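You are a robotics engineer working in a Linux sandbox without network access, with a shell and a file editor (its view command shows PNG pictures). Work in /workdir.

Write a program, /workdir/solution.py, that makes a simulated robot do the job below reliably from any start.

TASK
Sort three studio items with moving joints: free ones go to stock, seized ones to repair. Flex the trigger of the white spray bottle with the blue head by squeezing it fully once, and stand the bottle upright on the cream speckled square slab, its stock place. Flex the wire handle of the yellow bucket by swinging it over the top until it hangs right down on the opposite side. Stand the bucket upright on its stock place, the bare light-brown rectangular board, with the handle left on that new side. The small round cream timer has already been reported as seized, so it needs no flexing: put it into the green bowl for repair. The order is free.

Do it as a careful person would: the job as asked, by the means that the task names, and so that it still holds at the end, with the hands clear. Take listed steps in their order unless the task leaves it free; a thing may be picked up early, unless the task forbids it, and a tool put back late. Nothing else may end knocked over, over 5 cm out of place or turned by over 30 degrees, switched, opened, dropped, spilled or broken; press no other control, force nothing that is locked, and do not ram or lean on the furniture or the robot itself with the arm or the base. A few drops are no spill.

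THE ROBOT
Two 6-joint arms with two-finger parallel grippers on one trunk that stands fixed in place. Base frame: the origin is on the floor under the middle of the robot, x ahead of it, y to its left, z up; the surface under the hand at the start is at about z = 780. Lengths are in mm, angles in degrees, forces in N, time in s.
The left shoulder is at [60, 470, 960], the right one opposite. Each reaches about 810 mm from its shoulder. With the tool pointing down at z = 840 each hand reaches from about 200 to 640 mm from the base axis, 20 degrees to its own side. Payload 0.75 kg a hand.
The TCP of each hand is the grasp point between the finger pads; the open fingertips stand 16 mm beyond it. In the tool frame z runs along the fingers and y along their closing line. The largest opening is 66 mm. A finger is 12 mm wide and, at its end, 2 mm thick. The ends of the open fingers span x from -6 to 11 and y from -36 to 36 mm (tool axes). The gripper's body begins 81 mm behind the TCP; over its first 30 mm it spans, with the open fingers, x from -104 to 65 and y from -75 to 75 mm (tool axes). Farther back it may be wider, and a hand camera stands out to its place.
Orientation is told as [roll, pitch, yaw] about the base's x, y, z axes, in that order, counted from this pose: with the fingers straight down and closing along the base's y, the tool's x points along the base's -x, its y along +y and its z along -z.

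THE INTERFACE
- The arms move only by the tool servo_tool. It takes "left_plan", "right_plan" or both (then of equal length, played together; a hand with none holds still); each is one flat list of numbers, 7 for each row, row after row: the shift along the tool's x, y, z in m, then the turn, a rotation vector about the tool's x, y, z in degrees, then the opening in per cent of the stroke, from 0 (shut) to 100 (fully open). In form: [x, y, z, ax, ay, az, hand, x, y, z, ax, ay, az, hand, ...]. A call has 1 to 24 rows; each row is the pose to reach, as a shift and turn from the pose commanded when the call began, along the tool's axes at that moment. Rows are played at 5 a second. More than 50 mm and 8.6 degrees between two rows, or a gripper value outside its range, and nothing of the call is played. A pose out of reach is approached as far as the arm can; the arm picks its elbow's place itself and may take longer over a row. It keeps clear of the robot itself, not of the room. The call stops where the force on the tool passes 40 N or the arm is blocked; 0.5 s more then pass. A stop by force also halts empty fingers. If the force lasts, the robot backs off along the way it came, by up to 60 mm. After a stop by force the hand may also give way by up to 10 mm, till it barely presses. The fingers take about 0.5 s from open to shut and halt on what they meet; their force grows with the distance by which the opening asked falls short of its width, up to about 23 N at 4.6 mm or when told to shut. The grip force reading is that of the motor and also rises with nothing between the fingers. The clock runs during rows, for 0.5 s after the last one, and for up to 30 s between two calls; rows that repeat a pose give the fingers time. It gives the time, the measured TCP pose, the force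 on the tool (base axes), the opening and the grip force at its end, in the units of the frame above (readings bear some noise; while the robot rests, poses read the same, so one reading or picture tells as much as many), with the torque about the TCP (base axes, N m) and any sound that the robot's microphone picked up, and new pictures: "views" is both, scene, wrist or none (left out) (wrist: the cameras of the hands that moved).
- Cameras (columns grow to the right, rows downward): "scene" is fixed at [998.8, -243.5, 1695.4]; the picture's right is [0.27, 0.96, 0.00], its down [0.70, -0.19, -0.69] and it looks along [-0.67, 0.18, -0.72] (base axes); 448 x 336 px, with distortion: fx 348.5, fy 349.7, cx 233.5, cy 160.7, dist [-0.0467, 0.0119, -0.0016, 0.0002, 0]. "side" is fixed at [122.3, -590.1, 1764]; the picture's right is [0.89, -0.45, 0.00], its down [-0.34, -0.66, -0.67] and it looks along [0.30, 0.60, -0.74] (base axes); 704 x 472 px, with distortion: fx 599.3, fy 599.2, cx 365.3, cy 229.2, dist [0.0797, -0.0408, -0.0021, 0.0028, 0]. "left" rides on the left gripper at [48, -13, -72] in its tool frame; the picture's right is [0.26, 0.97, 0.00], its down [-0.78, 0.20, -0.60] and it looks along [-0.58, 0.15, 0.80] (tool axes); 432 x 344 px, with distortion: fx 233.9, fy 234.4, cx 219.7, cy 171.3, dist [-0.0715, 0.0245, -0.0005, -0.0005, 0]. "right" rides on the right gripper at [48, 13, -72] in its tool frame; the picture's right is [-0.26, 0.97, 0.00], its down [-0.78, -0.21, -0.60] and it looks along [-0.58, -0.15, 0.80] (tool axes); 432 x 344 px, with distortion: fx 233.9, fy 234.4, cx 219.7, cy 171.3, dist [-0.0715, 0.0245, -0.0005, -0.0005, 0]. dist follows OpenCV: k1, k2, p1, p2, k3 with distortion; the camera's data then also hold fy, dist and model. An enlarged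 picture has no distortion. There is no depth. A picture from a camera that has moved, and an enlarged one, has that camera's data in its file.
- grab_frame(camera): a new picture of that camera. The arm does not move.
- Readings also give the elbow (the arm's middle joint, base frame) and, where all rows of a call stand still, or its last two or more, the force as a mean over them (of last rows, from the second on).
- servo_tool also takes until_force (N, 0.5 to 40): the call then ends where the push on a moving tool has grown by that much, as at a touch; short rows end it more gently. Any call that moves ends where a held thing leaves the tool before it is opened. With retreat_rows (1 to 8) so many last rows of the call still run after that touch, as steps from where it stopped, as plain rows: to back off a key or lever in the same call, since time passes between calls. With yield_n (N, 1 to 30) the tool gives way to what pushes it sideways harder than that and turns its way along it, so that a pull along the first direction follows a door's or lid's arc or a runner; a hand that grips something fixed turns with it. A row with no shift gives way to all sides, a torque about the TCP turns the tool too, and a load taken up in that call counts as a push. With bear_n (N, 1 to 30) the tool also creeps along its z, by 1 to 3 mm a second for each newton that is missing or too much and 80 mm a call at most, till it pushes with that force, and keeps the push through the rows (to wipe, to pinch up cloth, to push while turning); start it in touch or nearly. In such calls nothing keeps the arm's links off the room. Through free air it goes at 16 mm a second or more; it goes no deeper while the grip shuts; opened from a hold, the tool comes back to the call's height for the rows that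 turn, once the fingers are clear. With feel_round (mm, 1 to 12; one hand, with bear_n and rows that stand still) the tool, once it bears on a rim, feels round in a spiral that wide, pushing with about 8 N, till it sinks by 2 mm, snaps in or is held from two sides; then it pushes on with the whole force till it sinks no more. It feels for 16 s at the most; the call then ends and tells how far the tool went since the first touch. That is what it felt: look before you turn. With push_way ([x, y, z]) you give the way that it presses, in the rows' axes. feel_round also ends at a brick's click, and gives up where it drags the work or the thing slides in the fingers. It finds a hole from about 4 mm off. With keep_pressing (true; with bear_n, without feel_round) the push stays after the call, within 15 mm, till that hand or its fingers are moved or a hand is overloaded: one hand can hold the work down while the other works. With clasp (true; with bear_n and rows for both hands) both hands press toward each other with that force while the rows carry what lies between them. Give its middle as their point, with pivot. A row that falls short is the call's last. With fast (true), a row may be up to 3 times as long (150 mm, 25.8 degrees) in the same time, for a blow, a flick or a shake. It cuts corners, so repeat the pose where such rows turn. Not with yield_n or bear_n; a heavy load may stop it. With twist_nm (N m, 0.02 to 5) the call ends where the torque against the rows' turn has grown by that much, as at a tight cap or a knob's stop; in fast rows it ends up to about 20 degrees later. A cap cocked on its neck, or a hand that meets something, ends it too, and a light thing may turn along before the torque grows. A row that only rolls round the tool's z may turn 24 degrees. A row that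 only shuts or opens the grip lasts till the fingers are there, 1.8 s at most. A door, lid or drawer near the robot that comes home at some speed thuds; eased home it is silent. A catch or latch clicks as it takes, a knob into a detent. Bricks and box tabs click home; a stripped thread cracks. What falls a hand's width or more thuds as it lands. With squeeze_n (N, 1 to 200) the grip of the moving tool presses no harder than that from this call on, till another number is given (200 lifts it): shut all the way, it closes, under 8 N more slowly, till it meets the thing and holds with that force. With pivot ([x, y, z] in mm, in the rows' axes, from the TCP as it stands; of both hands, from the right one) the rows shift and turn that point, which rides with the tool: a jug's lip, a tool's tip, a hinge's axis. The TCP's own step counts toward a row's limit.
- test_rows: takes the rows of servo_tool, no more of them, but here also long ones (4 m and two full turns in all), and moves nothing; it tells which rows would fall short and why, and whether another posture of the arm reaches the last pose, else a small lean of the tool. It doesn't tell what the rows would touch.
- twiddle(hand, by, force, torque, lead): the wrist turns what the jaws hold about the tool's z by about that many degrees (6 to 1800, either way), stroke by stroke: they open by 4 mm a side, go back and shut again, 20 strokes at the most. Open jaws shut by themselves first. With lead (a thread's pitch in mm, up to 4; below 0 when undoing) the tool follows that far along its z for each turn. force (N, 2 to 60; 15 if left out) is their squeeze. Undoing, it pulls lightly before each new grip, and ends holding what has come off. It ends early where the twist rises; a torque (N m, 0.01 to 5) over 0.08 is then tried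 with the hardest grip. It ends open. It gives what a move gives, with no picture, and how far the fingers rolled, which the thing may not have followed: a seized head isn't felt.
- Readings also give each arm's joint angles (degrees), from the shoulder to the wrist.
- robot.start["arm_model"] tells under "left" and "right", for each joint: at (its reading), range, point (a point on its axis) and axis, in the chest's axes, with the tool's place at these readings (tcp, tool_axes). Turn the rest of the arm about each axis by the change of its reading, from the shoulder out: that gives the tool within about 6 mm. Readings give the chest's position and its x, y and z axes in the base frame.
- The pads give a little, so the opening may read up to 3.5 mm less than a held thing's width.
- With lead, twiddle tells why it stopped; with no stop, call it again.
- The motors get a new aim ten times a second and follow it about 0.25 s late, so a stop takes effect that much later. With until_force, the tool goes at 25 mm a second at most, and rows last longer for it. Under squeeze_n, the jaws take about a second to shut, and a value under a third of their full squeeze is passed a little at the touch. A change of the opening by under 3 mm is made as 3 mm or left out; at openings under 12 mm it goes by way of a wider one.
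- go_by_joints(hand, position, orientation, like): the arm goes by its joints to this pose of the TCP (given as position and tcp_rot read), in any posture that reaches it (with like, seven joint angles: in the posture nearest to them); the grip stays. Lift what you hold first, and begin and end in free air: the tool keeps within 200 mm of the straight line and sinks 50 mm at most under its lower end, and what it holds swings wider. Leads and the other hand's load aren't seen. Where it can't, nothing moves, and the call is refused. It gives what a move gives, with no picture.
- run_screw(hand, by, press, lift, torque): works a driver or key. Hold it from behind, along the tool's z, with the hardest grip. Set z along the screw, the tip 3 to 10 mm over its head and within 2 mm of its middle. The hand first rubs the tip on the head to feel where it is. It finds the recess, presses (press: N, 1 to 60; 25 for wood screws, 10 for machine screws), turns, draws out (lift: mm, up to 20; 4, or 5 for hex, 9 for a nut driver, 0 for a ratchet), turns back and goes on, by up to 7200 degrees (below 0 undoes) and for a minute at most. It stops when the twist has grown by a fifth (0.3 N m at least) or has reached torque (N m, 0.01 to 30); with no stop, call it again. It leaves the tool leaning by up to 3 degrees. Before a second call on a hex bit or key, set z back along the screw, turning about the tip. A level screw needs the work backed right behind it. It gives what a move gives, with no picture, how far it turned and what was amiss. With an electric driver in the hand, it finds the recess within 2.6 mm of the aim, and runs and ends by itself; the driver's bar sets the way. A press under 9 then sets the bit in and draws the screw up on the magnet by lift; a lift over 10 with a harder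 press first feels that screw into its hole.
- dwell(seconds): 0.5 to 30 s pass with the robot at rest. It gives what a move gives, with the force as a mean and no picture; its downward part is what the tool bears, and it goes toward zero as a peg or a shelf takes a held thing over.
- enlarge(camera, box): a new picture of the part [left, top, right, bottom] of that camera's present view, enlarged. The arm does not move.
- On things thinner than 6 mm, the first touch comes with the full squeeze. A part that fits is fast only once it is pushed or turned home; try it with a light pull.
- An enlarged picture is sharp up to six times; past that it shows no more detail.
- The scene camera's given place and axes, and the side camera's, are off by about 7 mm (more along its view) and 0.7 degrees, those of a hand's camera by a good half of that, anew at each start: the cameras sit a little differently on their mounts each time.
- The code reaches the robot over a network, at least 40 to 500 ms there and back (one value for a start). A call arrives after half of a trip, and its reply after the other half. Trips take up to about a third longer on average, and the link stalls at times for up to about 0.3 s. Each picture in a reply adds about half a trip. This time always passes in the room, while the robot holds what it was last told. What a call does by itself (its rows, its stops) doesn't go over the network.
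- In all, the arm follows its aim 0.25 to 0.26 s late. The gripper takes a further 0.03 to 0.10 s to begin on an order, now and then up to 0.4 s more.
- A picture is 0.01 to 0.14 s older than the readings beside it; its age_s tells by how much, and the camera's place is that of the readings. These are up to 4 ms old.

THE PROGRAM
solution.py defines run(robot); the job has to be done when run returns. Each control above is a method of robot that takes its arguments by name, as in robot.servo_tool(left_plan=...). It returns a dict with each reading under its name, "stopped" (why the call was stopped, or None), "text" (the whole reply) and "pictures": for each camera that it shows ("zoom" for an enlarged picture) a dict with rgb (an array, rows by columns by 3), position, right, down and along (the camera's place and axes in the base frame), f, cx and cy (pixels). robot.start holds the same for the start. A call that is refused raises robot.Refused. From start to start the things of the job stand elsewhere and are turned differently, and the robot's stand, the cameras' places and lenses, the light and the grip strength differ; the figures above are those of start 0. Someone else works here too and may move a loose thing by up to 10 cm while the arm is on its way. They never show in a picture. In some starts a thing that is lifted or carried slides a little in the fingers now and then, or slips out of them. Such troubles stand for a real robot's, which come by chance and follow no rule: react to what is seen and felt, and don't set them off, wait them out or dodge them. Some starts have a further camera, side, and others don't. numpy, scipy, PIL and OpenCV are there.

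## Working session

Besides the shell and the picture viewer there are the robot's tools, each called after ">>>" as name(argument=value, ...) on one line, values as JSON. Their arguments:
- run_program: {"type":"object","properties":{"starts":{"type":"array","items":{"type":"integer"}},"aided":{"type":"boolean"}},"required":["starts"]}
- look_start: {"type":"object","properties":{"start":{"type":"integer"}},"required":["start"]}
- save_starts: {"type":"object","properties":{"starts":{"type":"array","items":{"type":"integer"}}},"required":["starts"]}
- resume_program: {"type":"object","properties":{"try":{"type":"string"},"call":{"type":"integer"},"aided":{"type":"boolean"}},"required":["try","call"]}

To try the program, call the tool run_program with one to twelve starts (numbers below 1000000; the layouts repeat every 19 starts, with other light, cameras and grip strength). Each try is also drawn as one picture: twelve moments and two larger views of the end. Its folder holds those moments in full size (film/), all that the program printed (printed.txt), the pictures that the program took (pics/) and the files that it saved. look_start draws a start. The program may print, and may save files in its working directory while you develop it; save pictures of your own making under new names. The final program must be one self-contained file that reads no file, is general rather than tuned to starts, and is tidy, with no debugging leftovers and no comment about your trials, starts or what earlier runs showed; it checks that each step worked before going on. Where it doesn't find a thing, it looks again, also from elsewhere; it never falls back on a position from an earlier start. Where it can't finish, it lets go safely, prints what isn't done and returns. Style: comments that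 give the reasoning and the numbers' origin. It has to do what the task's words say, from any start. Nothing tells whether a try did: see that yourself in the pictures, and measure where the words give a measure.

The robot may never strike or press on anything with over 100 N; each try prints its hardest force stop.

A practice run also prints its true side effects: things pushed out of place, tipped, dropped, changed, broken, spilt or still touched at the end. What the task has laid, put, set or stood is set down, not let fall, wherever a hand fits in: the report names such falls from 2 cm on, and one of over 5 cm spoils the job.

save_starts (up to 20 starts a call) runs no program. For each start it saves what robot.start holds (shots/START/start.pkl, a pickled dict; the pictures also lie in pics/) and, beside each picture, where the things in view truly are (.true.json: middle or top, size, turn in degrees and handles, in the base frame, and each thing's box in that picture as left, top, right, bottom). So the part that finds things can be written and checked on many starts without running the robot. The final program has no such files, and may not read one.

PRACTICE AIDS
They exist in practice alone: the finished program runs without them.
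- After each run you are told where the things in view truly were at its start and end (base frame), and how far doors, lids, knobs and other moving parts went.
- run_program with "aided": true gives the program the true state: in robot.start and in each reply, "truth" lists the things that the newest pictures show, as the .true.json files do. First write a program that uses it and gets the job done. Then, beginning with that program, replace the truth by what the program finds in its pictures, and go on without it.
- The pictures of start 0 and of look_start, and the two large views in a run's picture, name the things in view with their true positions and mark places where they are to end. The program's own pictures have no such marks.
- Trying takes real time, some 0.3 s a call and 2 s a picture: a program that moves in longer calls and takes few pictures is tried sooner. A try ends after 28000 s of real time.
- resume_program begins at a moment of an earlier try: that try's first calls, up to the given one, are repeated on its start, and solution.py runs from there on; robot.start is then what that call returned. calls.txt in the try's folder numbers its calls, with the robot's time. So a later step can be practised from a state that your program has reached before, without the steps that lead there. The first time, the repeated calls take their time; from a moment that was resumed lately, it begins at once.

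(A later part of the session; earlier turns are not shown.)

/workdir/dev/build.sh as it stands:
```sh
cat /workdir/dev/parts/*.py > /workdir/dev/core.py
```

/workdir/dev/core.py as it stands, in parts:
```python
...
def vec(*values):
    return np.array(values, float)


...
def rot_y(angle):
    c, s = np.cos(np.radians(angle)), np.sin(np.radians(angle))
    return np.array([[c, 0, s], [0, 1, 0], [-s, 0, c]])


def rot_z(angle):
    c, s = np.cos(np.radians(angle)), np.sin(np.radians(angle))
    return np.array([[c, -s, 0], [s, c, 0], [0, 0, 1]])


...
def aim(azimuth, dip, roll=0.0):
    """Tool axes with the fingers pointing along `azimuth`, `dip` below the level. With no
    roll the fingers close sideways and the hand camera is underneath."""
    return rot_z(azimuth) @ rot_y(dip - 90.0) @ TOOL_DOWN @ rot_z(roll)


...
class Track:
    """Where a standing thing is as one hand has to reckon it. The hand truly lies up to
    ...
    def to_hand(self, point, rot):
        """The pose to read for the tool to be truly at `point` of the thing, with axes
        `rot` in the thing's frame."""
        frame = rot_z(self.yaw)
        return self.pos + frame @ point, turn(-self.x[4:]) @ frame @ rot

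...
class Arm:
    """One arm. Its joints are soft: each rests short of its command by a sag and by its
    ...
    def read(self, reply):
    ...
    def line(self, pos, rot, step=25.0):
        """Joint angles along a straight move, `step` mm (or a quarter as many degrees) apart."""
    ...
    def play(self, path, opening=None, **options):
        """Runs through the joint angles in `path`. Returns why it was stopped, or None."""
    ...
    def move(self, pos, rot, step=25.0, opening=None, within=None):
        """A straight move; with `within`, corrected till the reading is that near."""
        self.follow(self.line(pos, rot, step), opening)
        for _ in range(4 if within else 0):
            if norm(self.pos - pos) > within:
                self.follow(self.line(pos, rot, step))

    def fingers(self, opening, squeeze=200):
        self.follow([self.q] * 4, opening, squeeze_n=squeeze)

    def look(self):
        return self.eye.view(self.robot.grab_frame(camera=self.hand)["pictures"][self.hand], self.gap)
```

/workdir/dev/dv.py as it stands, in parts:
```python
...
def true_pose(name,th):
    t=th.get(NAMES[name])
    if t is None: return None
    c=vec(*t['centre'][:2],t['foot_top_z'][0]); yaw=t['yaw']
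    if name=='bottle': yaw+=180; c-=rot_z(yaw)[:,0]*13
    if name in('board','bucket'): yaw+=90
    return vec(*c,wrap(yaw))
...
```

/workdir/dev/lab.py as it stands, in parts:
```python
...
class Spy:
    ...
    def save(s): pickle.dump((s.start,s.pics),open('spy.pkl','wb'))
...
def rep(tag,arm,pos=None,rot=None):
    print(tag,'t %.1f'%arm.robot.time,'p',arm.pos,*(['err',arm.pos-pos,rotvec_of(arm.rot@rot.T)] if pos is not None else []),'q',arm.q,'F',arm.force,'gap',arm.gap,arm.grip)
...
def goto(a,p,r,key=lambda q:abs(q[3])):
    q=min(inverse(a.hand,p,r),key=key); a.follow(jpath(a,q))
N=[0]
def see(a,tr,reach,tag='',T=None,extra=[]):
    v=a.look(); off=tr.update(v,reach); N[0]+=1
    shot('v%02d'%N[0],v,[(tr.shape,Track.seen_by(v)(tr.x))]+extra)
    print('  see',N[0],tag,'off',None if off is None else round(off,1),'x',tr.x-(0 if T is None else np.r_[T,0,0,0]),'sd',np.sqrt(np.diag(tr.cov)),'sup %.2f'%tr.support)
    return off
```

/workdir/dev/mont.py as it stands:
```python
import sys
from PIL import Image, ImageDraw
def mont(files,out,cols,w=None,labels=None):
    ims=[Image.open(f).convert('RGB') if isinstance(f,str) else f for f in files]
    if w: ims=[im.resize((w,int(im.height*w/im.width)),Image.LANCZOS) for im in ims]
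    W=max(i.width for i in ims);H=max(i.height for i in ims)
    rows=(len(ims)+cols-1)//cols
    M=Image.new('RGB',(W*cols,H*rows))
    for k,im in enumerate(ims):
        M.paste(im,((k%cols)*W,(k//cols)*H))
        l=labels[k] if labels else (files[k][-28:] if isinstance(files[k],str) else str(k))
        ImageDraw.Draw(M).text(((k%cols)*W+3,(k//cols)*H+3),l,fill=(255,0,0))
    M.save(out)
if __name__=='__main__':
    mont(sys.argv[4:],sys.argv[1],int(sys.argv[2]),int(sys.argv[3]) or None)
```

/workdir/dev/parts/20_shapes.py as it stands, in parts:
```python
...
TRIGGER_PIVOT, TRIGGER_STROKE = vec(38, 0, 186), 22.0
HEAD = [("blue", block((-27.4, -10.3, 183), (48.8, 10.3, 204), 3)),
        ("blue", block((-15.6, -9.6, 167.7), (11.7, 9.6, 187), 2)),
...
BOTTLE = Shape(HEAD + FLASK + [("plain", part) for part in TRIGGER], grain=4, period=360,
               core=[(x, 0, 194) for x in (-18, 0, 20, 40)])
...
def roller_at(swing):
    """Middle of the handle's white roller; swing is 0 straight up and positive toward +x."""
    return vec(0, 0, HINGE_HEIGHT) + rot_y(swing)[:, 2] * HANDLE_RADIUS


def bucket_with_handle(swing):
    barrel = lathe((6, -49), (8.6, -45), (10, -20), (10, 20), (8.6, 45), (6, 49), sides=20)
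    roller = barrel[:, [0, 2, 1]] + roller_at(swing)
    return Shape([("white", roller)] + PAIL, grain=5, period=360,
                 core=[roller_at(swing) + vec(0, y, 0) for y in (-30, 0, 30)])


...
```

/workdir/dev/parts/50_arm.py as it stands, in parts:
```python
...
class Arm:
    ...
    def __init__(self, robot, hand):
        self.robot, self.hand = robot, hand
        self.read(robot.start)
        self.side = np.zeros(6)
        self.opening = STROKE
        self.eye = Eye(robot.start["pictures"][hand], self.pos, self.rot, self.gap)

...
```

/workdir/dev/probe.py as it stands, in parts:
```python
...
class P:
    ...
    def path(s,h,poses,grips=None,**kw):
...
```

View /workdir/dev/m.png

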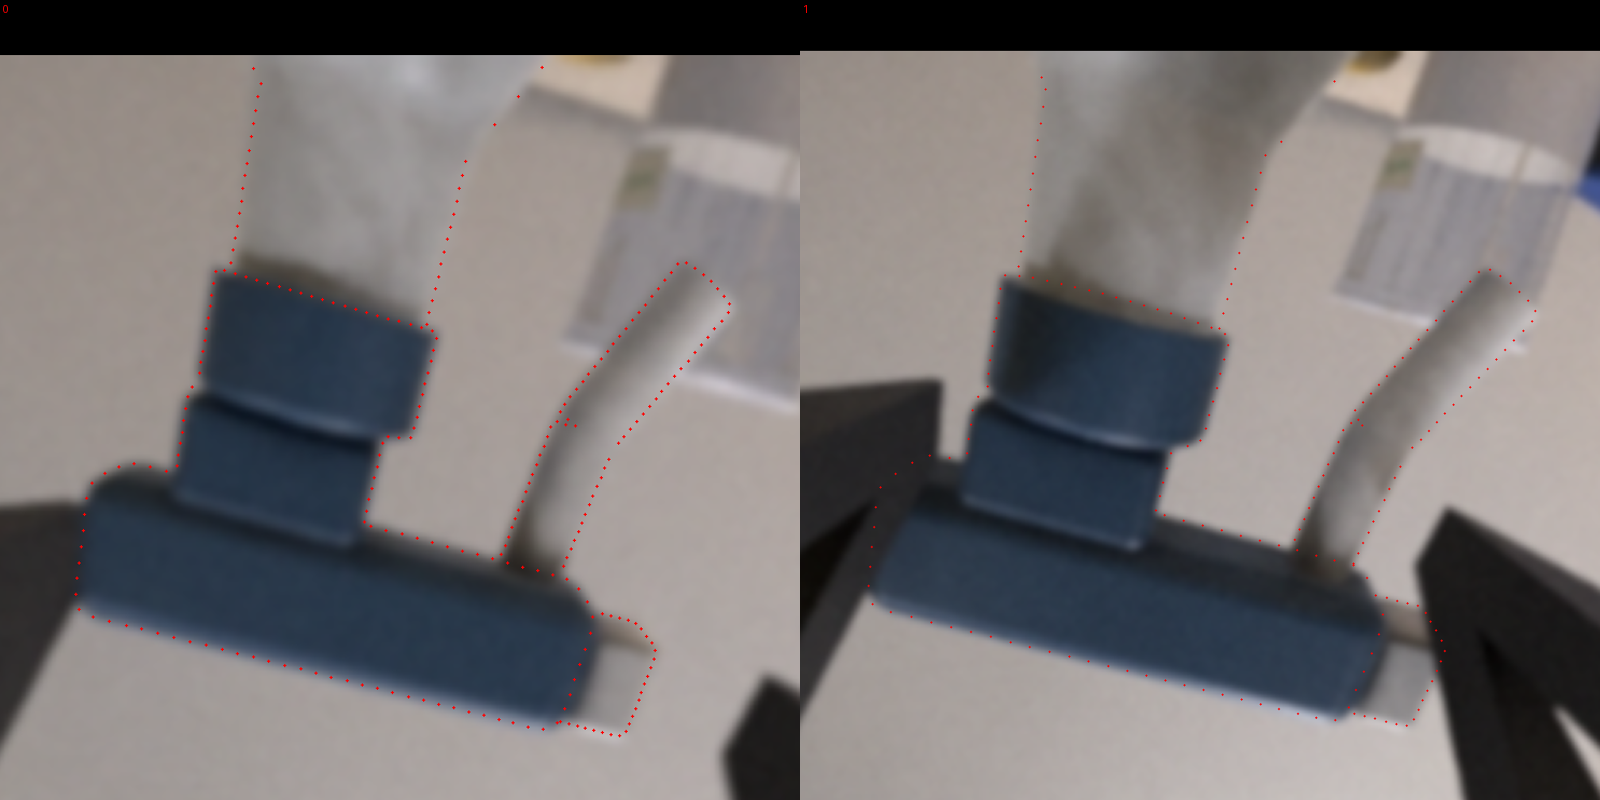

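```bash
cd /workdir/dev; sed -i 's/(48.8, 10.3, 204)/(50.0, 10.3, 204)/' parts/20_shapes.py; sh build.sh; python3 - <<'E'
s=open('lab.py').read()
s=s.replace("def see(a,tr,reach,tag='',T=None,extra=[]):","def see(a,tr,reach,tag='',T=None,extra=[],quiet=False):").replace("    print('  see',N[0]","    if not quiet or off is None: print('  see',N[0]")
open('lab.py','w').write(s)
E
cat > ../solution.py <<'E'
import sys; sys.path.insert(0,'/workdir/dev')
from lab import *
def run(robot):
    R=Spy(robot)
    def st():
        b=R.th['water sprayer']; return np.r_[R.th['trigger of the water sprayer']['handles'][0],b['centre'],b['yaw'],b['tilt']]
    try:
        a=Arm(R,'left'); T=true_pose('bottle',R.th)
        tr=Track(BOTTLE,T); r=aim(-90,8); ax=r[:,2]; G=vec(15.5,0,172)
        p,rr=tr.to_hand(G-110*ax,r)
        goto(a,p+[0,0,80],rr); a.move(p,rr); see(a,tr,60,T=T)
        a.move(*tr.to_hand(G-60*ax,r)); see(a,tr,20,T=T)
        for z in (170,166,162,158):
          for x in (13.5,15.5,17.5):
            G=vec(x,0,z)-10*ax
            for d in (26,24):
                p,rr=tr.to_hand(G-d*ax,r); a.move(p,rr,within=1.0); see(a,tr,10,T=T,quiet=True)
            s0=st()
            p,rr=tr.to_hand(G-14*ax,r); a.move(p,rr,step=5,within=1.0)
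            p,rr=tr.to_hand(G,r); a.move(p,rr,step=4); a.look()
            print(z,x,'err',(a.pos-p)@rot_z(tr.yaw),'moved',st()-s0,'x',tr.x[:4]-T)
    finally: R.save()
E
```

```text
(no output)
```

>>> run_program(starts=[0], aided=true)

```text
start 0: the program ran to its end; ended at 189 s after 167 calls; force stops 0; side effects: mister is still touched; mister trigger is still touched; picture: runs/010_start0/film.png
truly, at the start (base frame, mm): kitchen timer middle [304.0, 220.0, 797.0], turned 9.0 degrees; scrap bowl middle [324.0, 389.0, 806.0], turned 92.0 degrees; reclaim bucket handle middle [347.0, -240.0, 1018.0], turned to 93.0 degrees (shut 93.0, open -93.0); trigger of the water sprayer middle [570.0, 92.0, 939.0], turned to -0.0 degrees (shut 0.0, open 22.0); water sprayer middle [570.0, 63.0, 882.0], turned -90.0 degrees; kiln shelf middle [531.0, 311.0, 785.0], turned -85.0 degrees; reclaim bucket middle [480.0, -240.0, 912.0], turned -90.0 degrees; spare board middle [400.0, 20.0, 783.0], turned -90.0 degrees; dial middle [304.0, 220.0, 828.0], turned to 0.0 degrees (shut 0.0, open 355.0)
truly, at the end (base frame, mm): kitchen timer middle [304.0, 220.0, 797.0], turned 9.0 degrees; scrap bowl middle [324.0, 389.0, 806.0], turned 92.0 degrees; reclaim bucket handle middle [347.0, -240.0, 1018.0], turned to 93.0 degrees (shut 93.0, open -93.0); trigger of the water sprayer middle [596.0, 93.0, 939.0], turned to -0.0 degrees (shut 0.0, open 22.0); water sprayer middle [584.0, 65.0, 882.0], turned -113.0 degrees; kiln shelf middle [531.0, 311.0, 785.0], turned -85.0 degrees; reclaim bucket middle [480.0, -240.0, 912.0], turned -90.0 degrees; spare board middle [400.0, 20.0, 783.0], turned -90.0 degrees; clay slab middle [778.0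, 4.0, 796.0], turned -90.0 degrees; sgraffito tool middle [773.0, 174.0, 794.0], turned -80.0 degrees; ware board middle [777.0, -8.0, 783.0], turned -90.0 degrees; pencil middle [772.0, 201.0, 784.0], turned -33.0 degrees; paper pattern middle [720.0, 290.0, 781.0], its own corners [[591.0, 327.0, 780.0], [668.0, 169.0, 780.0], [839.0, 252.0, 786.0], [777.0, 380.0, 787.0]], 100% lying open; dial middle [304.0, 220.0, 828.0], turned to 0.0 degrees (shut 0.0, open 355.0); slip brush middle [752.0, -192.0, 841.0], turned -56.0 degrees; steel stylus middle [817.0, 289.0, 782.0], turned -77.0 degrees
truly, parts that move: reclaim bucket handle turns from 93 (shut) to -93 (open) degrees: 93 at the start, 93 to 93 on the way, 93 at the end; trigger of the water sprayer turns from 0 (shut) to 22 (open) degrees: -0 at the start, -0 to 0.1 on the way, -0 at the end; dial turns from 0 (shut) to 355 (open) degrees: 0 at the start, 0 to 0 on the way, 0 at the end
  see 1  off 22.6 x [ 6.5 19.8 -8.9  3.1  3.3 -1.8 -0.7] sd [1.2 4.7 2.1 2.7 0.3 1.1 2.3] sup 0.87
  see 2  off 3.0 x [ 4.8 17.6 -7.7  1.6  3.5 -2.6 -0.7] sd [0.9 2.2 1.1 2.2 0.3 0.9 2.1] sup 0.69
170 13.5 err [ 0.7  1.5 -0.1] moved [0. 0. 0. 0. 0. 0. 0. 0.] x [ 4.8 16.6 -7.4  1.5]
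170 15.5 err [0.5 1.2 0.4] moved [0. 0. 0. 0. 0. 0. 0. 0.] x [ 5.  16.7 -7.   1.5]
170 17.5 err [ 0.6  1.  -1.5] moved [1. 2. 0. 1. 2. 0. 1. 1.] x [ 4.4 16.2 -7.   0.7]
166 13.5 err [ 1.2  1.  -0.3] moved [ 1.  0.  0.  1.  0.  0. -1.  0.] x [ 3.6 16.2 -6.9 -0.5]
166 15.5 err [ 0.2  0.2 -0.3] moved [0. 0. 0. 0. 0. 0. 0. 0.] x [ 3.9 16.7 -6.5 -1.3]
166 17.5 err [-1.2 -0.4  4.9] moved [0. 0. 0. 0. 0. 0. 0. 0.] x [ 4.1 16.5 -6.2 -2. ]
162 13.5 err [ 1.6 -0.6  0.9] moved [ 6.  0.  0.  3.  0.  0. -4.  0.] x [ 3.7 16.5 -6.6 -2.4]
162 15.5 err [-0.4  1.1  0.7] moved [ 1.  0.  0.  1.  0.  0. -1.  0.] x [ 6.5 17.  -5.8 -6. ]
162 17.5 err [-0.8  0.9  2.9] moved [0. 1. 0. 0. 0. 0. 1. 1.] x [10.8 21.5 -5.1 -9.8]
158 13.5 err [ 0.3 -0.2  0.7] moved [ 9. -2.  0.  5. -1.  0. -7.  0.] x [10.3 20.7 -5.  -9.3]
158 15.5 err [-0.   0.   0.8] moved [ 6. -2.  1.  4. -1.  1. -1.  2.] x [ 14.6  21.4  -4.2 -15. ]
  see 25  off None x [ 14.6  21.4  -4.2 -15.    3.6  -3.   -0. ] sd [1.1 1.3 0.4 2.4 0.2 0.5 2.4] sup 0.47
  see 26  off None x [ 14.6  21.4  -4.2 -15.    3.6  -3.   -0. ] sd [1.1 1.3 0.4 2.4 0.2 0.5 2.4] sup 0.45
158 17.5 err [-0.5  0.5  0.5] moved [1. 1. 0. 0. 0. 0. 0. 0.] x [ 14.6  21.4  -4.2 -15. ]
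```

```bash
cd /workdir/dev; cat > ../solution.py <<'E'
import sys; sys.path.insert(0,'/workdir/dev')
from lab import *
def run(robot):
    R=Spy(robot)
    def tell():
        b=R.th['water sprayer']; print('     trig',R.th['trigger of the water sprayer']['now'],b['centre'],b['yaw'],b['tilt'])
    try:
        a=Arm(R,'left'); T=true_pose('bottle',R.th); S=true_pose('slab',R.th)
        tr=Track(BOTTLE,T); r=aim(-88,6); ax=r[:,2]; G=vec(14.3,0,167)-16*ax
        p,rr=tr.to_hand(G-100*ax,r)
        goto(a,p+[0,0,80],rr); a.move(p,rr); see(a,tr,60,T=T)
        for d in (60,30,18):
            p,rr=tr.to_hand(G-d*ax,r); a.move(p,rr,within=1.2)
            if see(a,tr,20,T=T) is None: see(a,tr,130,T=T)
        for g in (G-6*ax,G+8*ax+[1.7,0,0]):
            p,rr=tr.to_hand(g,r); a.move(p,rr,step=4,within=1.5); rep('',a,p,rr); see(a,tr,8,T=T); tell()
        for o in (58,54,50,46,0):
            a.fingers(o); print('o %d'%o,a.gap,a.grip); a.look(); tell()
        a.fingers(66); rep('open',a); see(a,tr,8,T=T); tell()
        p,rr=tr.to_hand(G-25*ax,r); a.move(p,rr,step=8); see(a,tr,12,T=T); tell()
        G=vec(0,0,146)
        for d in (45,40):
            p,rr=tr.to_hand(G-d*ax,r); a.move(p,rr,step=10,opening=44,within=1.5); see(a,tr,12,T=T)
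        p,rr=tr.to_hand(G-4*ax,r); a.move(p,rr,step=8,within=2); see(a,tr,8,T=T); tell()
        a.fingers(0); rep('shut',a); see(a,tr,8,T=T); tell()
        p0=a.pos.copy(); p=p0+[0,0,40]; a.move(p,rr,step=6); rep('up',a,p,rr); a.look(); tell()
        a.move(p,rr,within=1.5); rep('up',a,p,rr); a.look(); tell()
        p=p+np.r_[(S-T)[:2],0]; rr=rot_z(-10)@rr; a.move(p,rr,step=15,within=3); rep('over',a,p,rr); a.look(); tell()
        a.move(p-[0,0,12],rr,step=5); rep('low',a)
        print(a.play(a.line(p-[0,0,55],rr,3),until_force=6)); rep('touch',a); a.look(); tell()
        a.fingers(44); rep('open',a); a.look(); tell()
        a.move(a.pos-60*a.rot[:,2],a.rot,step=10); rep('back',a); a.look(); tell()
    finally: R.save()
E
```

```text
(no output)
```

>>> run_program(starts=[0], aided=true)

```text
start 0: the program ran to its end; ended at 70 s after 54 calls; force stops 0; side effects: none; picture: runs/011_start0/film.png
truly, at the start (base frame, mm): kitchen timer middle [304.0, 220.0, 797.0], turned 9.0 degrees; scrap bowl middle [324.0, 389.0, 806.0], turned 92.0 degrees; reclaim bucket handle middle [347.0, -240.0, 1018.0], turned to 93.0 degrees (shut 93.0, open -93.0); trigger of the water sprayer middle [570.0, 92.0, 939.0], turned to -0.0 degrees (shut 0.0, open 22.0); water sprayer middle [570.0, 63.0, 882.0], turned -90.0 degrees; kiln shelf middle [531.0, 311.0, 785.0], turned -85.0 degrees; reclaim bucket middle [480.0, -240.0, 912.0], turned -90.0 degrees; spare board middle [400.0, 20.0, 783.0], turned -90.0 degrees; dial middle [304.0, 220.0, 828.0], turned to 0.0 degrees (shut 0.0, open 355.0)
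truly, at the end (base frame, mm): kitchen timer middle [304.0, 220.0, 797.0], turned 9.0 degrees; scrap bowl middle [324.0, 389.0, 806.0], turned 92.0 degrees; reclaim bucket handle middle [347.0, -240.0, 1018.0], turned to 93.0 degrees (shut 93.0, open -93.0); trigger of the water sprayer middle [539.0, 351.0, 949.0], turned to -0.0 degrees (shut 0.0, open 22.0); water sprayer middle [535.0, 322.0, 892.0], turned -99.0 degrees; kiln shelf middle [531.0, 311.0, 785.0], turned -85.0 degrees; reclaim bucket middle [480.0, -240.0, 912.0], turned -90.0 degrees; spare board middle [400.0, 20.0, 783.0], turned -90.0 degrees; dial middle [304.0, 220.0, 828.0], turned to 0.0 degrees (shut 0.0, open 355.0); clay scrap middle [679.0, 425.0, 783.0], turned -90.0 degrees; paper pattern middle [720.0, 290.0, 781.0], its own corners [[591.0, 327.0, 780.0], [668.0, 169.0, 780.0], [839.0, 252.0, 786.0], [777.0, 380.0, 787.0]], 100% lying open; clay scrap middle [708.0, 445.0, 792.0], turned -87.0 degrees; clay scrap middle [747.0, 408.0, 783.0], turned -90.0 degrees; clay scrap middle [748.0, 451.0, 790.0], turned -90.0 degrees; clay scrap middle [748.0, 447.0, 783.0], turned -90.0 degrees; clay scrap middle [749.0, 478.0, 783.0], turned -90.0 degrees
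truly, parts that move: reclaim bucket handle turns from 93 (shut) to -93 (open) degrees: 93 at the start, 93 to 93 on the way, 93 at the end; trigger of the water sprayer turns from 0 (shut) to 22 (open) degrees: -0 at the start, -0 to 22 on the way, -0 at the end; dial turns from 0 (shut) to 355 (open) degrees: 0 at the start, 0 to 0 on the way, 0 at the end
3.6 20.3
     trig 22.0 [571.0, 69.0, 882.0] -90.0 0
open t 36.5 p [570.3  82.9 940.3] q [ 51.8  44.8  77.6  78.  -56.1 -53.7] F [-1.6  2.   1.8] gap 65.7 0.1
  see 7  off 1.4 x [ 5.5 17.4 -8.   1.8  3.6 -2.4 -1.2] sd [0.7 0.3 0.3 2.1 0.3 0.5 2.1] sup 0.51
     trig -0.0 [571.0, 64.0, 882.0] -89.0 0
  see 8  off 0.8 x [ 5.2 18.  -7.7  1.5  3.5 -2.7 -2. ] sd [0.6 1.4 0.6 1.9 0.3 0.6 1.8] sup 0.60
     trig -0.0 [570.0, 65.0, 882.0] -88.0 0
  see 9  off 0.6 x [ 5.7 17.8 -7.9  1.6  3.5 -2.6 -2. ] sd [0.6 1.6 0.6 2.  0.3 0.5 1.9] sup 0.67
  see 10  off 0.2 x [ 5.6 17.7 -7.8  1.5  3.5 -2.4 -2. ] sd [0.5 1.4 0.5 1.9 0.3 0.5 1.9] sup 0.62
  see 11  off 0.6 x [ 5.4 17.2 -8.1  1.4  3.6 -2.1 -2.3] sd [0.5 0.3 0.5 1.7 0.3 0.4 1.7] sup 0.58
     trig -0.0 [570.0, 65.0, 882.0] -88.0 0
shut t 49.3 p [571.8  66.1 919.3] q [ 53.1  50.5  70.9  79.9 -58.4 -54.9] F [-2.6  4.2  3.3] gap 28.5 23.3
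  see 12  off None x [ 5.4 17.2 -8.1  1.4  3.6 -2.1 -2.3] sd [0.5 0.3 0.5 1.7 0.3 0.4 1.7] sup 0.45
     trig -0.0 [571.0, 64.0, 882.0] -88.0 0
up t 52.4 p [570.   67.  944.2] err [ -1.8   0.9 -15.1] [0.8 0.9 0.2] q [ 53.3  47.5  70.6  83.6 -58.1 -60.3] F [ -0.9   0.2 -12.2] gap 28.5 23.0
     trig -0.0 [568.0, 66.0, 907.0] -88.0 1
up t 55.1 p [571.5  67.5 959.4] err [-0.3  1.4  0.1] [-0.2  0.1  0.1] q [ 53.2  46.1  70.6  83.5 -57.9 -60.5] F [-2.   1.7 -0.7] gap 28.5 22.7
     trig -0.0 [570.0, 66.0, 922.0] -88.0 0
over t 60.2 p [532.2 326.8 956.8] err [-0.6 -0.3 -2.5] [-0.4 -0.1 -0. ] q [ 24.6  14.9 131.   25.8 -49.7 -10.7] F [ 12.   -8.4 -14.4] gap 28.5 23.7
     trig -0.0 [535.0, 321.0, 915.0] -99.0 1
low t 62.0 p [532.9 327.4 951.3] q [ 24.4  16.  131.1  24.8 -51.1  -9.7] F [-1.3 -1.8  3.7] gap 28.5 23.0
   STOPPED stopped in row 10 (left hand): the force on the tool changed by as much as was asked; the commanded pose now lies on the row's line, as far along as the tool got
stopped in row 10 (left hand): the force on the tool changed by as much as was asked; the commanded pose now lies on the row's line, as far along as the tool got
touch t 64.7 p [533.5 328.2 934.5] q [ 24.5  19.7 131.1  24.  -55.4  -8.2] F [ 0.4  0.8 -2.8] gap 28.5 23.5
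     trig -0.0 [536.0, 321.0, 892.0] -99.0 1
open t 66.9 p [533.1 328.5 931.7] q [ 24.5  19.7 131.1  24.5 -54.5  -8.7] F [-1.3  1.  -3.2] gap 43.7 0.1
     trig -0.0 [535.0, 322.0, 892.0] -99.0 0
back t 69.5 p [474.2 332.1 938.8] q [ 29.   12.3 142.7  28.1 -58.8  -8.7] F [11.5 -3.  -9.9] gap 43.7 0.1
     trig -0.0 [535.0, 322.0, 892.0] -99.0 0
```

```bash
cd /workdir; cat runs/011_start0/printed.txt
```

```text
  see 1  off 25.0 x [  7.6  20.3 -12.4   3.9   3.2   0.   -0.8] sd [1.6 5.  3.3 2.7 0.4 1.4 2.3] sup 0.83
  see 2  off 4.1 x [ 6.  18.7 -9.   2.7  3.5 -1.4 -0.7] sd [0.8 2.8 1.4 2.2 0.3 1.  2.2] sup 0.71
  see 3  off 1.4 x [ 5.4 17.7 -8.2  2.1  3.6 -2.2 -0.6] sd [0.8 1.8 0.8 2.3 0.3 0.8 2.2] sup 0.64
  see 4  off 1.4 x [ 6.4 17.1 -7.5  0.9  3.5 -2.1 -0.6] sd [0.9 1.4 0.7 2.4 0.4 0.7 2.2] sup 0.66
 t 19.7 p [553.9  81.  940.8] err [-0.4  0.7 -1. ] [-0.3 -0.3  0. ] q [ 53.4  43.4  80.8  76.9 -57.9 -50.8] F [ 12.2 -16.3  -7.5] gap 66.0 0.0
  see 5  off 0.7 x [ 5.8 17.  -7.2  1.3  3.4 -2.3 -0.6] sd [0.8 1.  0.6 2.4 0.3 0.6 2.3] sup 0.61
     trig -0.0 [570.0, 63.0, 882.0] -90.0 0
 t 23.3 p [568.8  82.6 940.9] err [1.3 0.1 0.3] [ 0.1  0.1 -0.2] q [ 52.   44.5  77.9  77.9 -56.2 -53.4] F [-7.2  6.6  3. ] gap 66.0 0.0
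  see 6  off 1.3 x [ 5.  16.1 -7.8  1.2  3.6 -2.2 -1.1] sd [0.8 0.4 0.3 2.1 0.3 0.5 2.1] sup 0.52
     trig -0.0 [570.0, 63.0, 882.0] -90.0 0
o 58 59.2 3.7
     trig 6.0 [570.0, 66.0, 882.0] -90.0 0
o 54 56.1 9.7
     trig 14.1 [570.0, 68.0, 882.0] -90.0 0
o 50 53.6 20.5
     trig 22.0 [571.0, 69.0, 882.0] -90.0 0
o 46 53.6 20.3
     trig 22.0 [571.0, 69.0, 882.0] -90.0 0
o 0 53.6 20.3
     trig 22.0 [571.0, 69.0, 882.0] -90.0 0
open t 36.5 p [570.3  82.9 940.3] q [ 51.8  44.8  77.6  78.  -56.1 -53.7] F [-1.6  2.   1.8] gap 65.7 0.1
  see 7  off 1.4 x [ 5.5 17.4 -8.   1.8  3.6 -2.4 -1.2] sd [0.7 0.3 0.3 2.1 0.3 0.5 2.1] sup 0.51
     trig -0.0 [571.0, 64.0, 882.0] -89.0 0
  see 8  off 0.8 x [ 5.2 18.  -7.7  1.5  3.5 -2.7 -2. ] sd [0.6 1.4 0.6 1.9 0.3 0.6 1.8] sup 0.60
     trig -0.0 [570.0, 65.0, 882.0] -88.0 0
  see 9  off 0.6 x [ 5.7 17.8 -7.9  1.6  3.5 -2.6 -2. ] sd [0.6 1.6 0.6 2.  0.3 0.5 1.9] sup 0.67
  see 10  off 0.2 x [ 5.6 17.7 -7.8  1.5  3.5 -2.4 -2. ] sd [0.5 1.4 0.5 1.9 0.3 0.5 1.9] sup 0.62
  see 11  off 0.6 x [ 5.4 17.2 -8.1  1.4  3.6 -2.1 -2.3] sd [0.5 0.3 0.5 1.7 0.3 0.4 1.7] sup 0.58
     trig -0.0 [570.0, 65.0, 882.0] -88.0 0
shut t 49.3 p [571.8  66.1 919.3] q [ 53.1  50.5  70.9  79.9 -58.4 -54.9] F [-2.6  4.2  3.3] gap 28.5 23.3
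  see 12  off None x [ 5.4 17.2 -8.1  1.4  3.6 -2.1 -2.3] sd [0.5 0.3 0.5 1.7 0.3 0.4 1.7] sup 0.45
     trig -0.0 [571.0, 64.0, 882.0] -88.0 0
up t 52.4 p [570.   67.  944.2] err [ -1.8   0.9 -15.1] [0.8 0.9 0.2] q [ 53.3  47.5  70.6  83.6 -58.1 -60.3] F [ -0.9   0.2 -12.2] gap 28.5 23.0
     trig -0.0 [568.0, 66.0, 907.0] -88.0 1
up t 55.1 p [571.5  67.5 959.4] err [-0.3  1.4  0.1] [-0.2  0.1  0.1] q [ 53.2  46.1  70.6  83.5 -57.9 -60.5] F [-2.   1.7 -0.7] gap 28.5 22.7
     trig -0.0 [570.0, 66.0, 922.0] -88.0 0
over t 60.2 p [532.2 326.8 956.8] err [-0.6 -0.3 -2.5] [-0.4 -0.1 -0. ] q [ 24.6  14.9 131.   25.8 -49.7 -10.7] F [ 12.   -8.4 -14.4] gap 28.5 23.7
     trig -0.0 [535.0, 321.0, 915.0] -99.0 1
low t 62.0 p [532.9 327.4 951.3] q [ 24.4  16.  131.1  24.8 -51.1  -9.7] F [-1.3 -1.8  3.7] gap 28.5 23.0
   STOPPED stopped in row 10 (left hand): the force on the tool changed by as much as was asked; the commanded pose now lies on the row's line, as far along as the tool got
stopped in row 10 (left hand): the force on the tool changed by as much as was asked; the commanded pose now lies on the row's line, as far along as the tool got
touch t 64.7 p [533.5 328.2 934.5] q [ 24.5  19.7 131.1  24.  -55.4  -8.2] F [ 0.4  0.8 -2.8] gap 28.5 23.5
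     trig -0.0 [536.0, 321.0, 892.0] -99.0 1
open t 66.9 p [533.1 328.5 931.7] q [ 24.5  19.7 131.1  24.5 -54.5  -8.7] F [-1.3  1.  -3.2] gap 43.7 0.1
     trig -0.0 [535.0, 322.0, 892.0] -99.0 0
back t 69.5 p [474.2 332.1 938.8] q [ 29.   12.3 142.7  28.1 -58.8  -8.7] F [11.5 -3.  -9.9] gap 43.7 0.1
     trig -0.0 [535.0, 322.0, 892.0] -99.0 0
```

```bash
cd /workdir/dev; python3 - <<'E'
s=open('parts/50_arm.py').read()
s=s.replace("""                self.side = np.zeros(6)
                return reply""","""                self.side = vec(0, 1, 0, 0, 0, 0)  # the command is reset, and the shoulder sags
                return reply""")
open('parts/50_arm.py','w').write(s)
E
sh build.sh; cat >> lab.py <<'E'
def fork(phi,alpha):
    f=rot_y(phi); a=np.radians(alpha); z=-np.cos(a)*f[:,2]+np.sin(a)*f[:,1]; y=-f[:,0]
    return np.stack([np.cross(y,z),y,z],1)
E
cat > ../solution.py <<'E'
import sys; sys.path.insert(0,'/workdir/dev')
from lab import *
def run(robot):
    R=Spy(robot)
    try:
        a=Arm(R,'right'); T=true_pose('bucket',R.th); print(T)
        tr=Track(bucket_with_handle(-93),T); G=roller_at(-93); first=True
        for phi,al,d in ((-55,40,(-120,-40,110)),(-75,35,(-110,-20,40)),(-90,40,(-70,-40,0)),(-90,40,(-40,-20,0)),(-90,20,(-50,0,0)),(-110,25,(-50,0,-30)),(-90,10,(-60,40,0)),(-60,20,(-50,0,40))):
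            r=fork(phi,al); p,rr=tr.to_hand(G+d,r)
            if first: goto(a,p,rr); first=False
            else: a.move(p,rr)
            rep('',a,p,rr); see(a,tr,40,T=T)
    finally: R.save()
E
```

```text
(no output)
```

>>> run_program(starts=[0], aided=true)

```text
start 0: the program ran to its end; ended at 22 s after 16 calls; force stops 0; side effects: none; picture: runs/012_start0/film.png
truly, at the start (base frame, mm): kitchen timer middle [304.0, 220.0, 797.0], turned 9.0 degrees; scrap bowl middle [324.0, 389.0, 806.0], turned 92.0 degrees; reclaim bucket handle middle [347.0, -240.0, 1018.0], turned to 93.0 degrees (shut 93.0, open -93.0); trigger of the water sprayer middle [570.0, 92.0, 939.0], turned to -0.0 degrees (shut 0.0, open 22.0); water sprayer middle [570.0, 63.0, 882.0], turned -90.0 degrees; kiln shelf middle [531.0, 311.0, 785.0], turned -85.0 degrees; reclaim bucket middle [480.0, -240.0, 912.0], turned -90.0 degrees; spare board middle [400.0, 20.0, 783.0], turned -90.0 degrees; dial middle [304.0, 220.0, 828.0], turned to 0.0 degrees (shut 0.0, open 355.0)
truly, at the end (base frame, mm): kitchen timer middle [304.0, 220.0, 797.0], turned 9.0 degrees; scrap bowl middle [324.0, 389.0, 806.0], turned 92.0 degrees; reclaim bucket handle middle [347.0, -240.0, 1018.0], turned to 93.0 degrees (shut 93.0, open -93.0); trigger of the water sprayer middle [570.0, 92.0, 939.0], turned to -0.0 degrees (shut 0.0, open 22.0); water sprayer middle [570.0, 63.0, 882.0], turned -90.0 degrees; kiln shelf middle [531.0, 311.0, 785.0], turned -85.0 degrees; reclaim bucket middle [480.0, -240.0, 912.0], turned -90.0 degrees; spare board middle [400.0, 20.0, 783.0], turned -90.0 degrees; dial middle [304.0, 220.0, 828.0], turned to 0.0 degrees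 (shut 0.0, open 355.0); pat of clay middle [603.0, -400.0, 800.0], turned -90.0 degrees
truly, parts that move: reclaim bucket handle turns from 93 (shut) to -93 (open) degrees: 93 at the start, 93 to 93 on the way, 93 at the end; trigger of the water sprayer turns from 0 (shut) to 22 (open) degrees: -0 at the start, -0 to -0 on the way, -0 at the end; dial turns from 0 (shut) to 355 (open) degrees: 0 at the start, 0 to 0 on the way, 0 at the end
[ 480. -240.  780.    0.]
 t 4.9 p [ 214.8 -280.7 1123.3] err [ 0.9 -0.7 -4. ] [-0.4  0.3 -0.1] q [ 64.3 -59.3 140.  -26.6  40.3 -36.4] F [4.  4.4 7.3] gap 66.0 0.0
  see 1  off None x [0. 0. 0. 0. 0. 0. 0.] sd [20.  20.  12.   2.5  2.5  2.5  2.5] sup 0.15
 t 7.6 p [ 224.  -259.6 1059.8] err [0.1 0.4 2.5] [ 0.4 -0.2  0.2] q [ 86.3 -49.  158.6 -91.2  48.8  24.7] F [ 3.6 -5.1  6.1] gap 66.0 0.1
  see 2  off None x [0. 0. 0. 0. 0. 0. 0.] sd [20.  20.  12.   2.5  2.5  2.5  2.5] sup 0.29
 t 9.8 p [ 263.  -278.6 1018. ] err [-0.9  1.4  0.7] [-0.  -0.1  0.2] q [  50.9  -34.2  172.5 -165.8   49.2   80.4] F [-1.9 -1.4 11.3] gap 66.0 0.0
  see 3  off None x [0. 0. 0. 0. 0. 0. 0.] sd [20.  20.  12.   2.5  2.5  2.5  2.5] sup 0.33
 t 11.7 p [ 293.7 -260.8 1017.9] err [-0.2 -0.8  0.6] [ 0.2  0.1 -0.2] q [  45.5  -23.2  166.8 -172.9   53.9   85.9] F [-5.9 -8.9  0.8] gap 66.0 0.1
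  see 4  off None x [0. 0. 0. 0. 0. 0. 0.] sd [20.  20.  12.   2.5  2.5  2.5  2.5] sup 0.28
 t 14.0 p [ 284.3 -240.8 1016.9] err [ 0.4 -0.8 -0.4] [-0.2  0.2  0.1] q [  77.1  -12.   157.7 -118.    71.9   60. ] F [  0.3 -11.2   4.6] gap 66.0 0.0
  see 5  off 12.1 x [-4.9 10.6  3.4 -1.5  1.4  0.7  0.2] sd [1.5 7.1 0.6 2.1 0.5 0.8 2.1] sup 0.50
 t 16.3 p [ 279.1 -222.6  991.3] err [-0.   1.8  0.6] [ 0.1 -0.1 -0.2] q [  74.3   17.7  157.4 -131.9  105.1   75.8] F [-3.5 -5.2  9.6] gap 66.0 0.1
  see 6  off None x [-4.9 10.6  3.4 -1.5  1.4  0.7  0.2] sd [1.5 7.1 0.6 2.1 0.5 0.8 2.1] sup 0.39
 t 18.8 p [ 270.  -185.  1018.7] err [-0.1 -0.8 -2. ] [-0.3  0.1  0.1] q [ 87.2   3.  139.9 -99.2  83.6  51.6] F [ 0.9 -0.7 -8.8] gap 66.0 0.1
  see 7  off None x [-4.9 10.6  3.4 -1.5  1.4  0.7  0.2] sd [1.5 7.1 0.6 2.1 0.5 0.8 2.1] sup 0.39
 t 21.5 p [ 278.7 -225.2 1060.2] err [-0.4 -0.8 -0.5] [ 0.2 -0.   0.2] q [ 73.9 -29.  138.  -69.4  49.3  11.6] F [-2.4  3.9 -7.1] gap 66.0 0.0
  see 8  off 4.5 x [-0.8 11.   5.3 -0.9  2.7  2.1 -0.5] sd [1.8 7.7 1.1 2.1 0.5 0.3 2.2] sup 0.56
```

```bash
cd /workdir; python3 dev/mont.py dev/m.png 3 640 runs/012_start0/v*.png
```

```text
(no output)
```

View /workdir/dev/m.png

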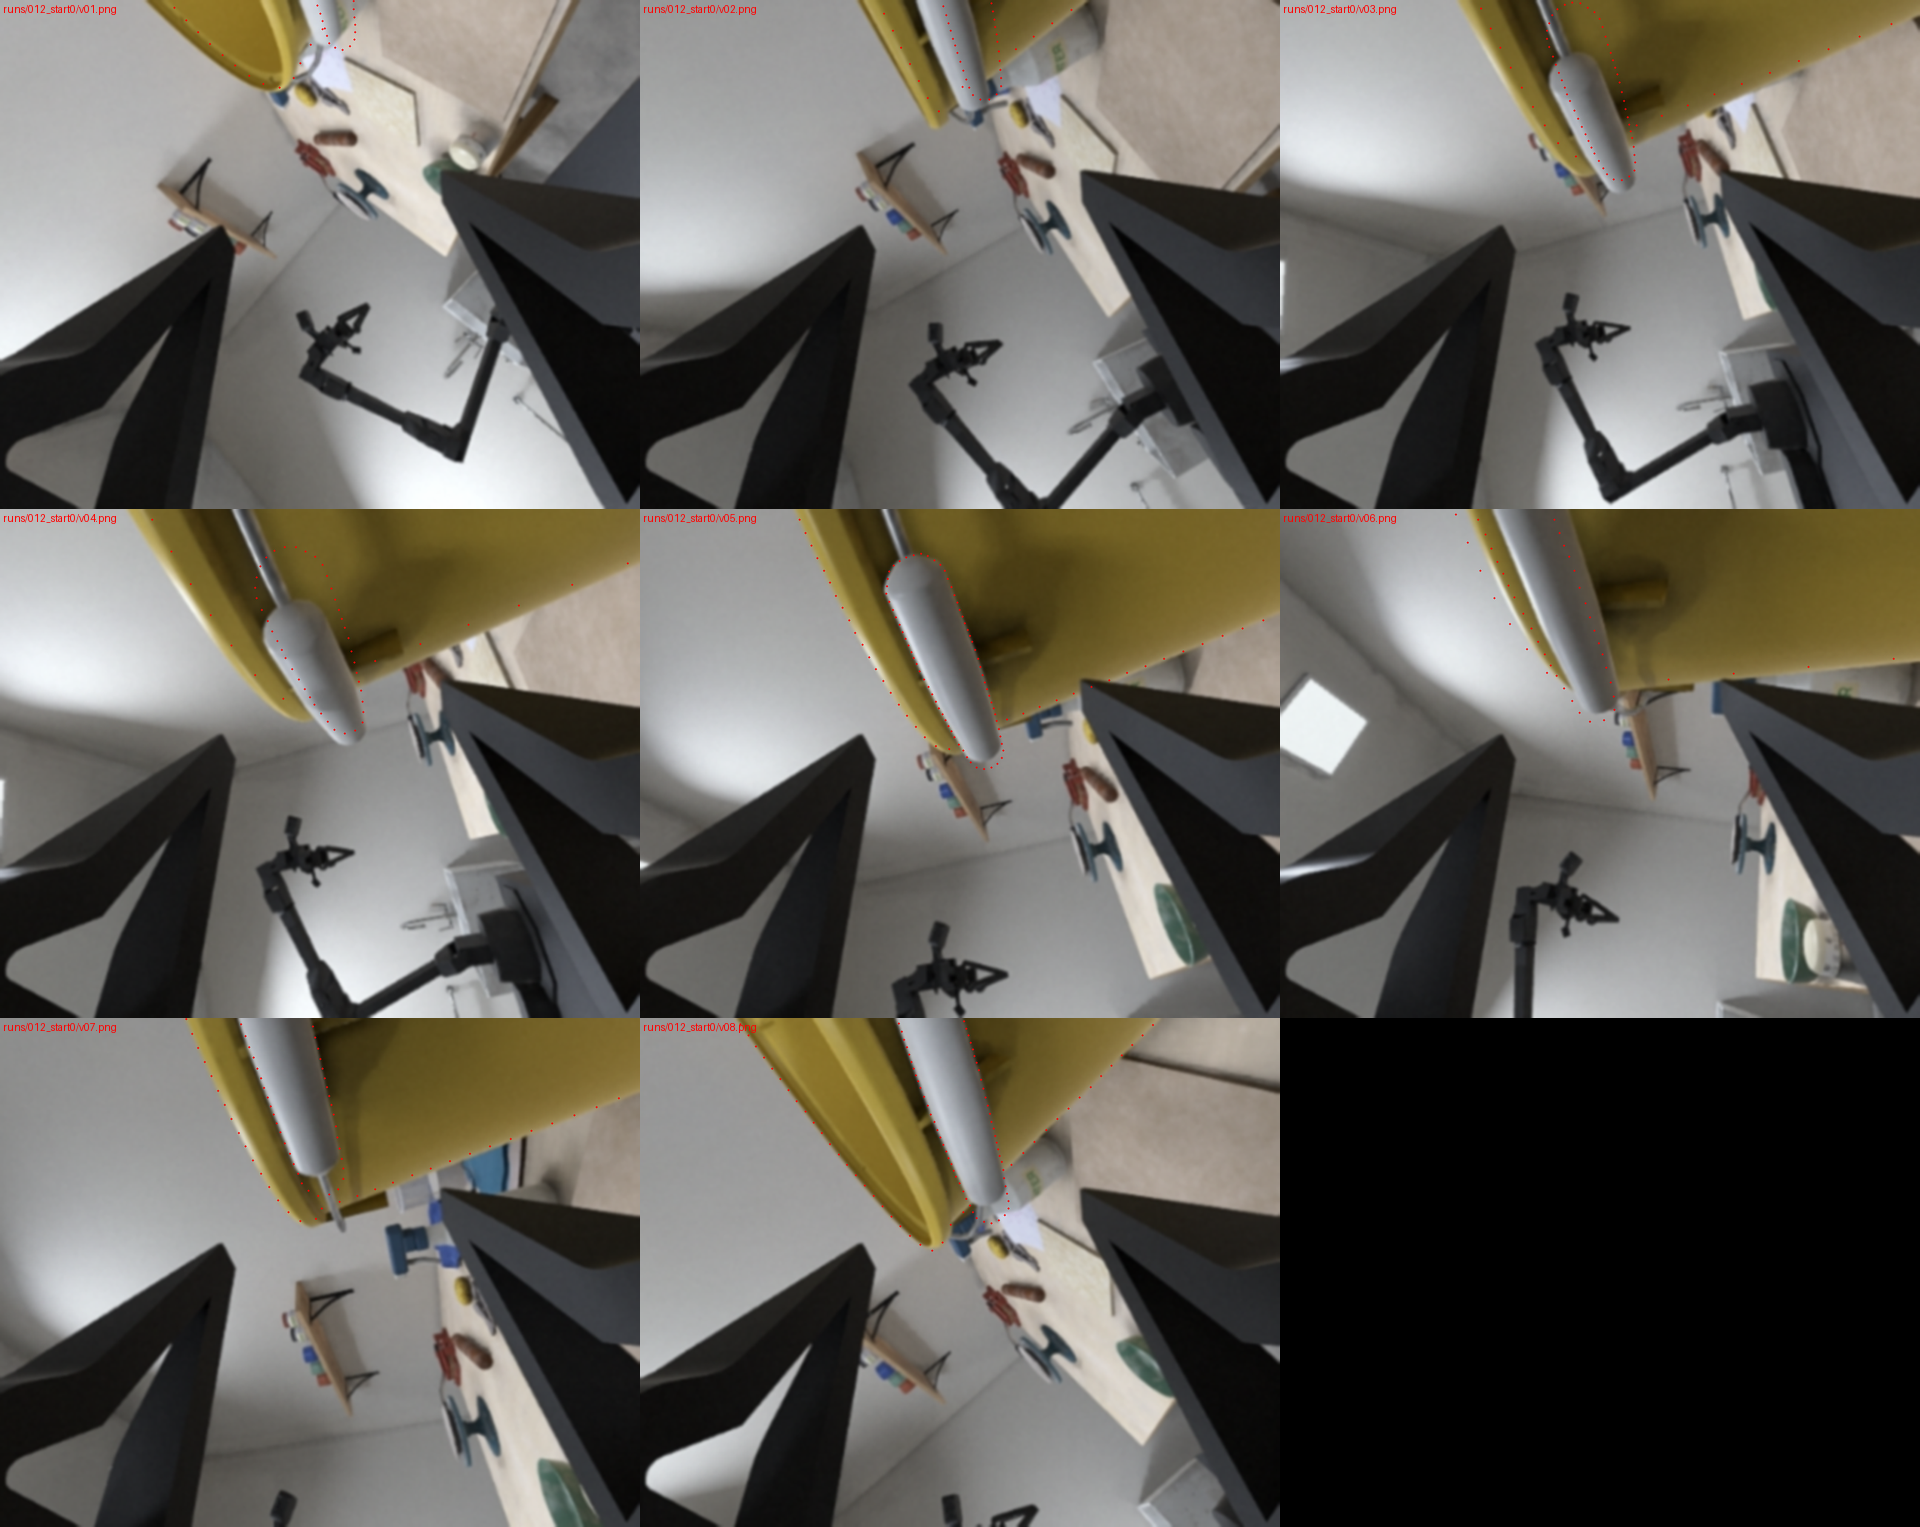

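```bash
cd /workdir/dev; cat > ../solution.py <<'E'
import sys; sys.path.insert(0,'/workdir/dev')
from lab import *
def run(robot):
    R=Spy(robot)
    try:
        a=Arm(R,'right'); T=true_pose('bucket',R.th); print(T)
        tr=Track(bucket_with_handle(-93),T); G=roller_at(-93); first=True
        for phi,al,d in ((-45,-25,(-120,10,110)),(-65,-25,(-120,20,50)),(-90,-25,(-120,20,0)),(-90,-25,(-80,10,0)),(-90,-25,(-50,10,0)),(-90,-25,(-35,0,0)),(-105,-25,(-80,10,-40)),(-90,-40,(-80,40,0))):
            r=fork(phi,al); p,rr=tr.to_hand(G+d,r)
            if first: goto(a,p,rr); first=False
            else: a.move(p,rr)
            rep('',a,p,rr); see(a,tr,40,T=T)
    finally: R.save()
E
```

```text
(no output)
```

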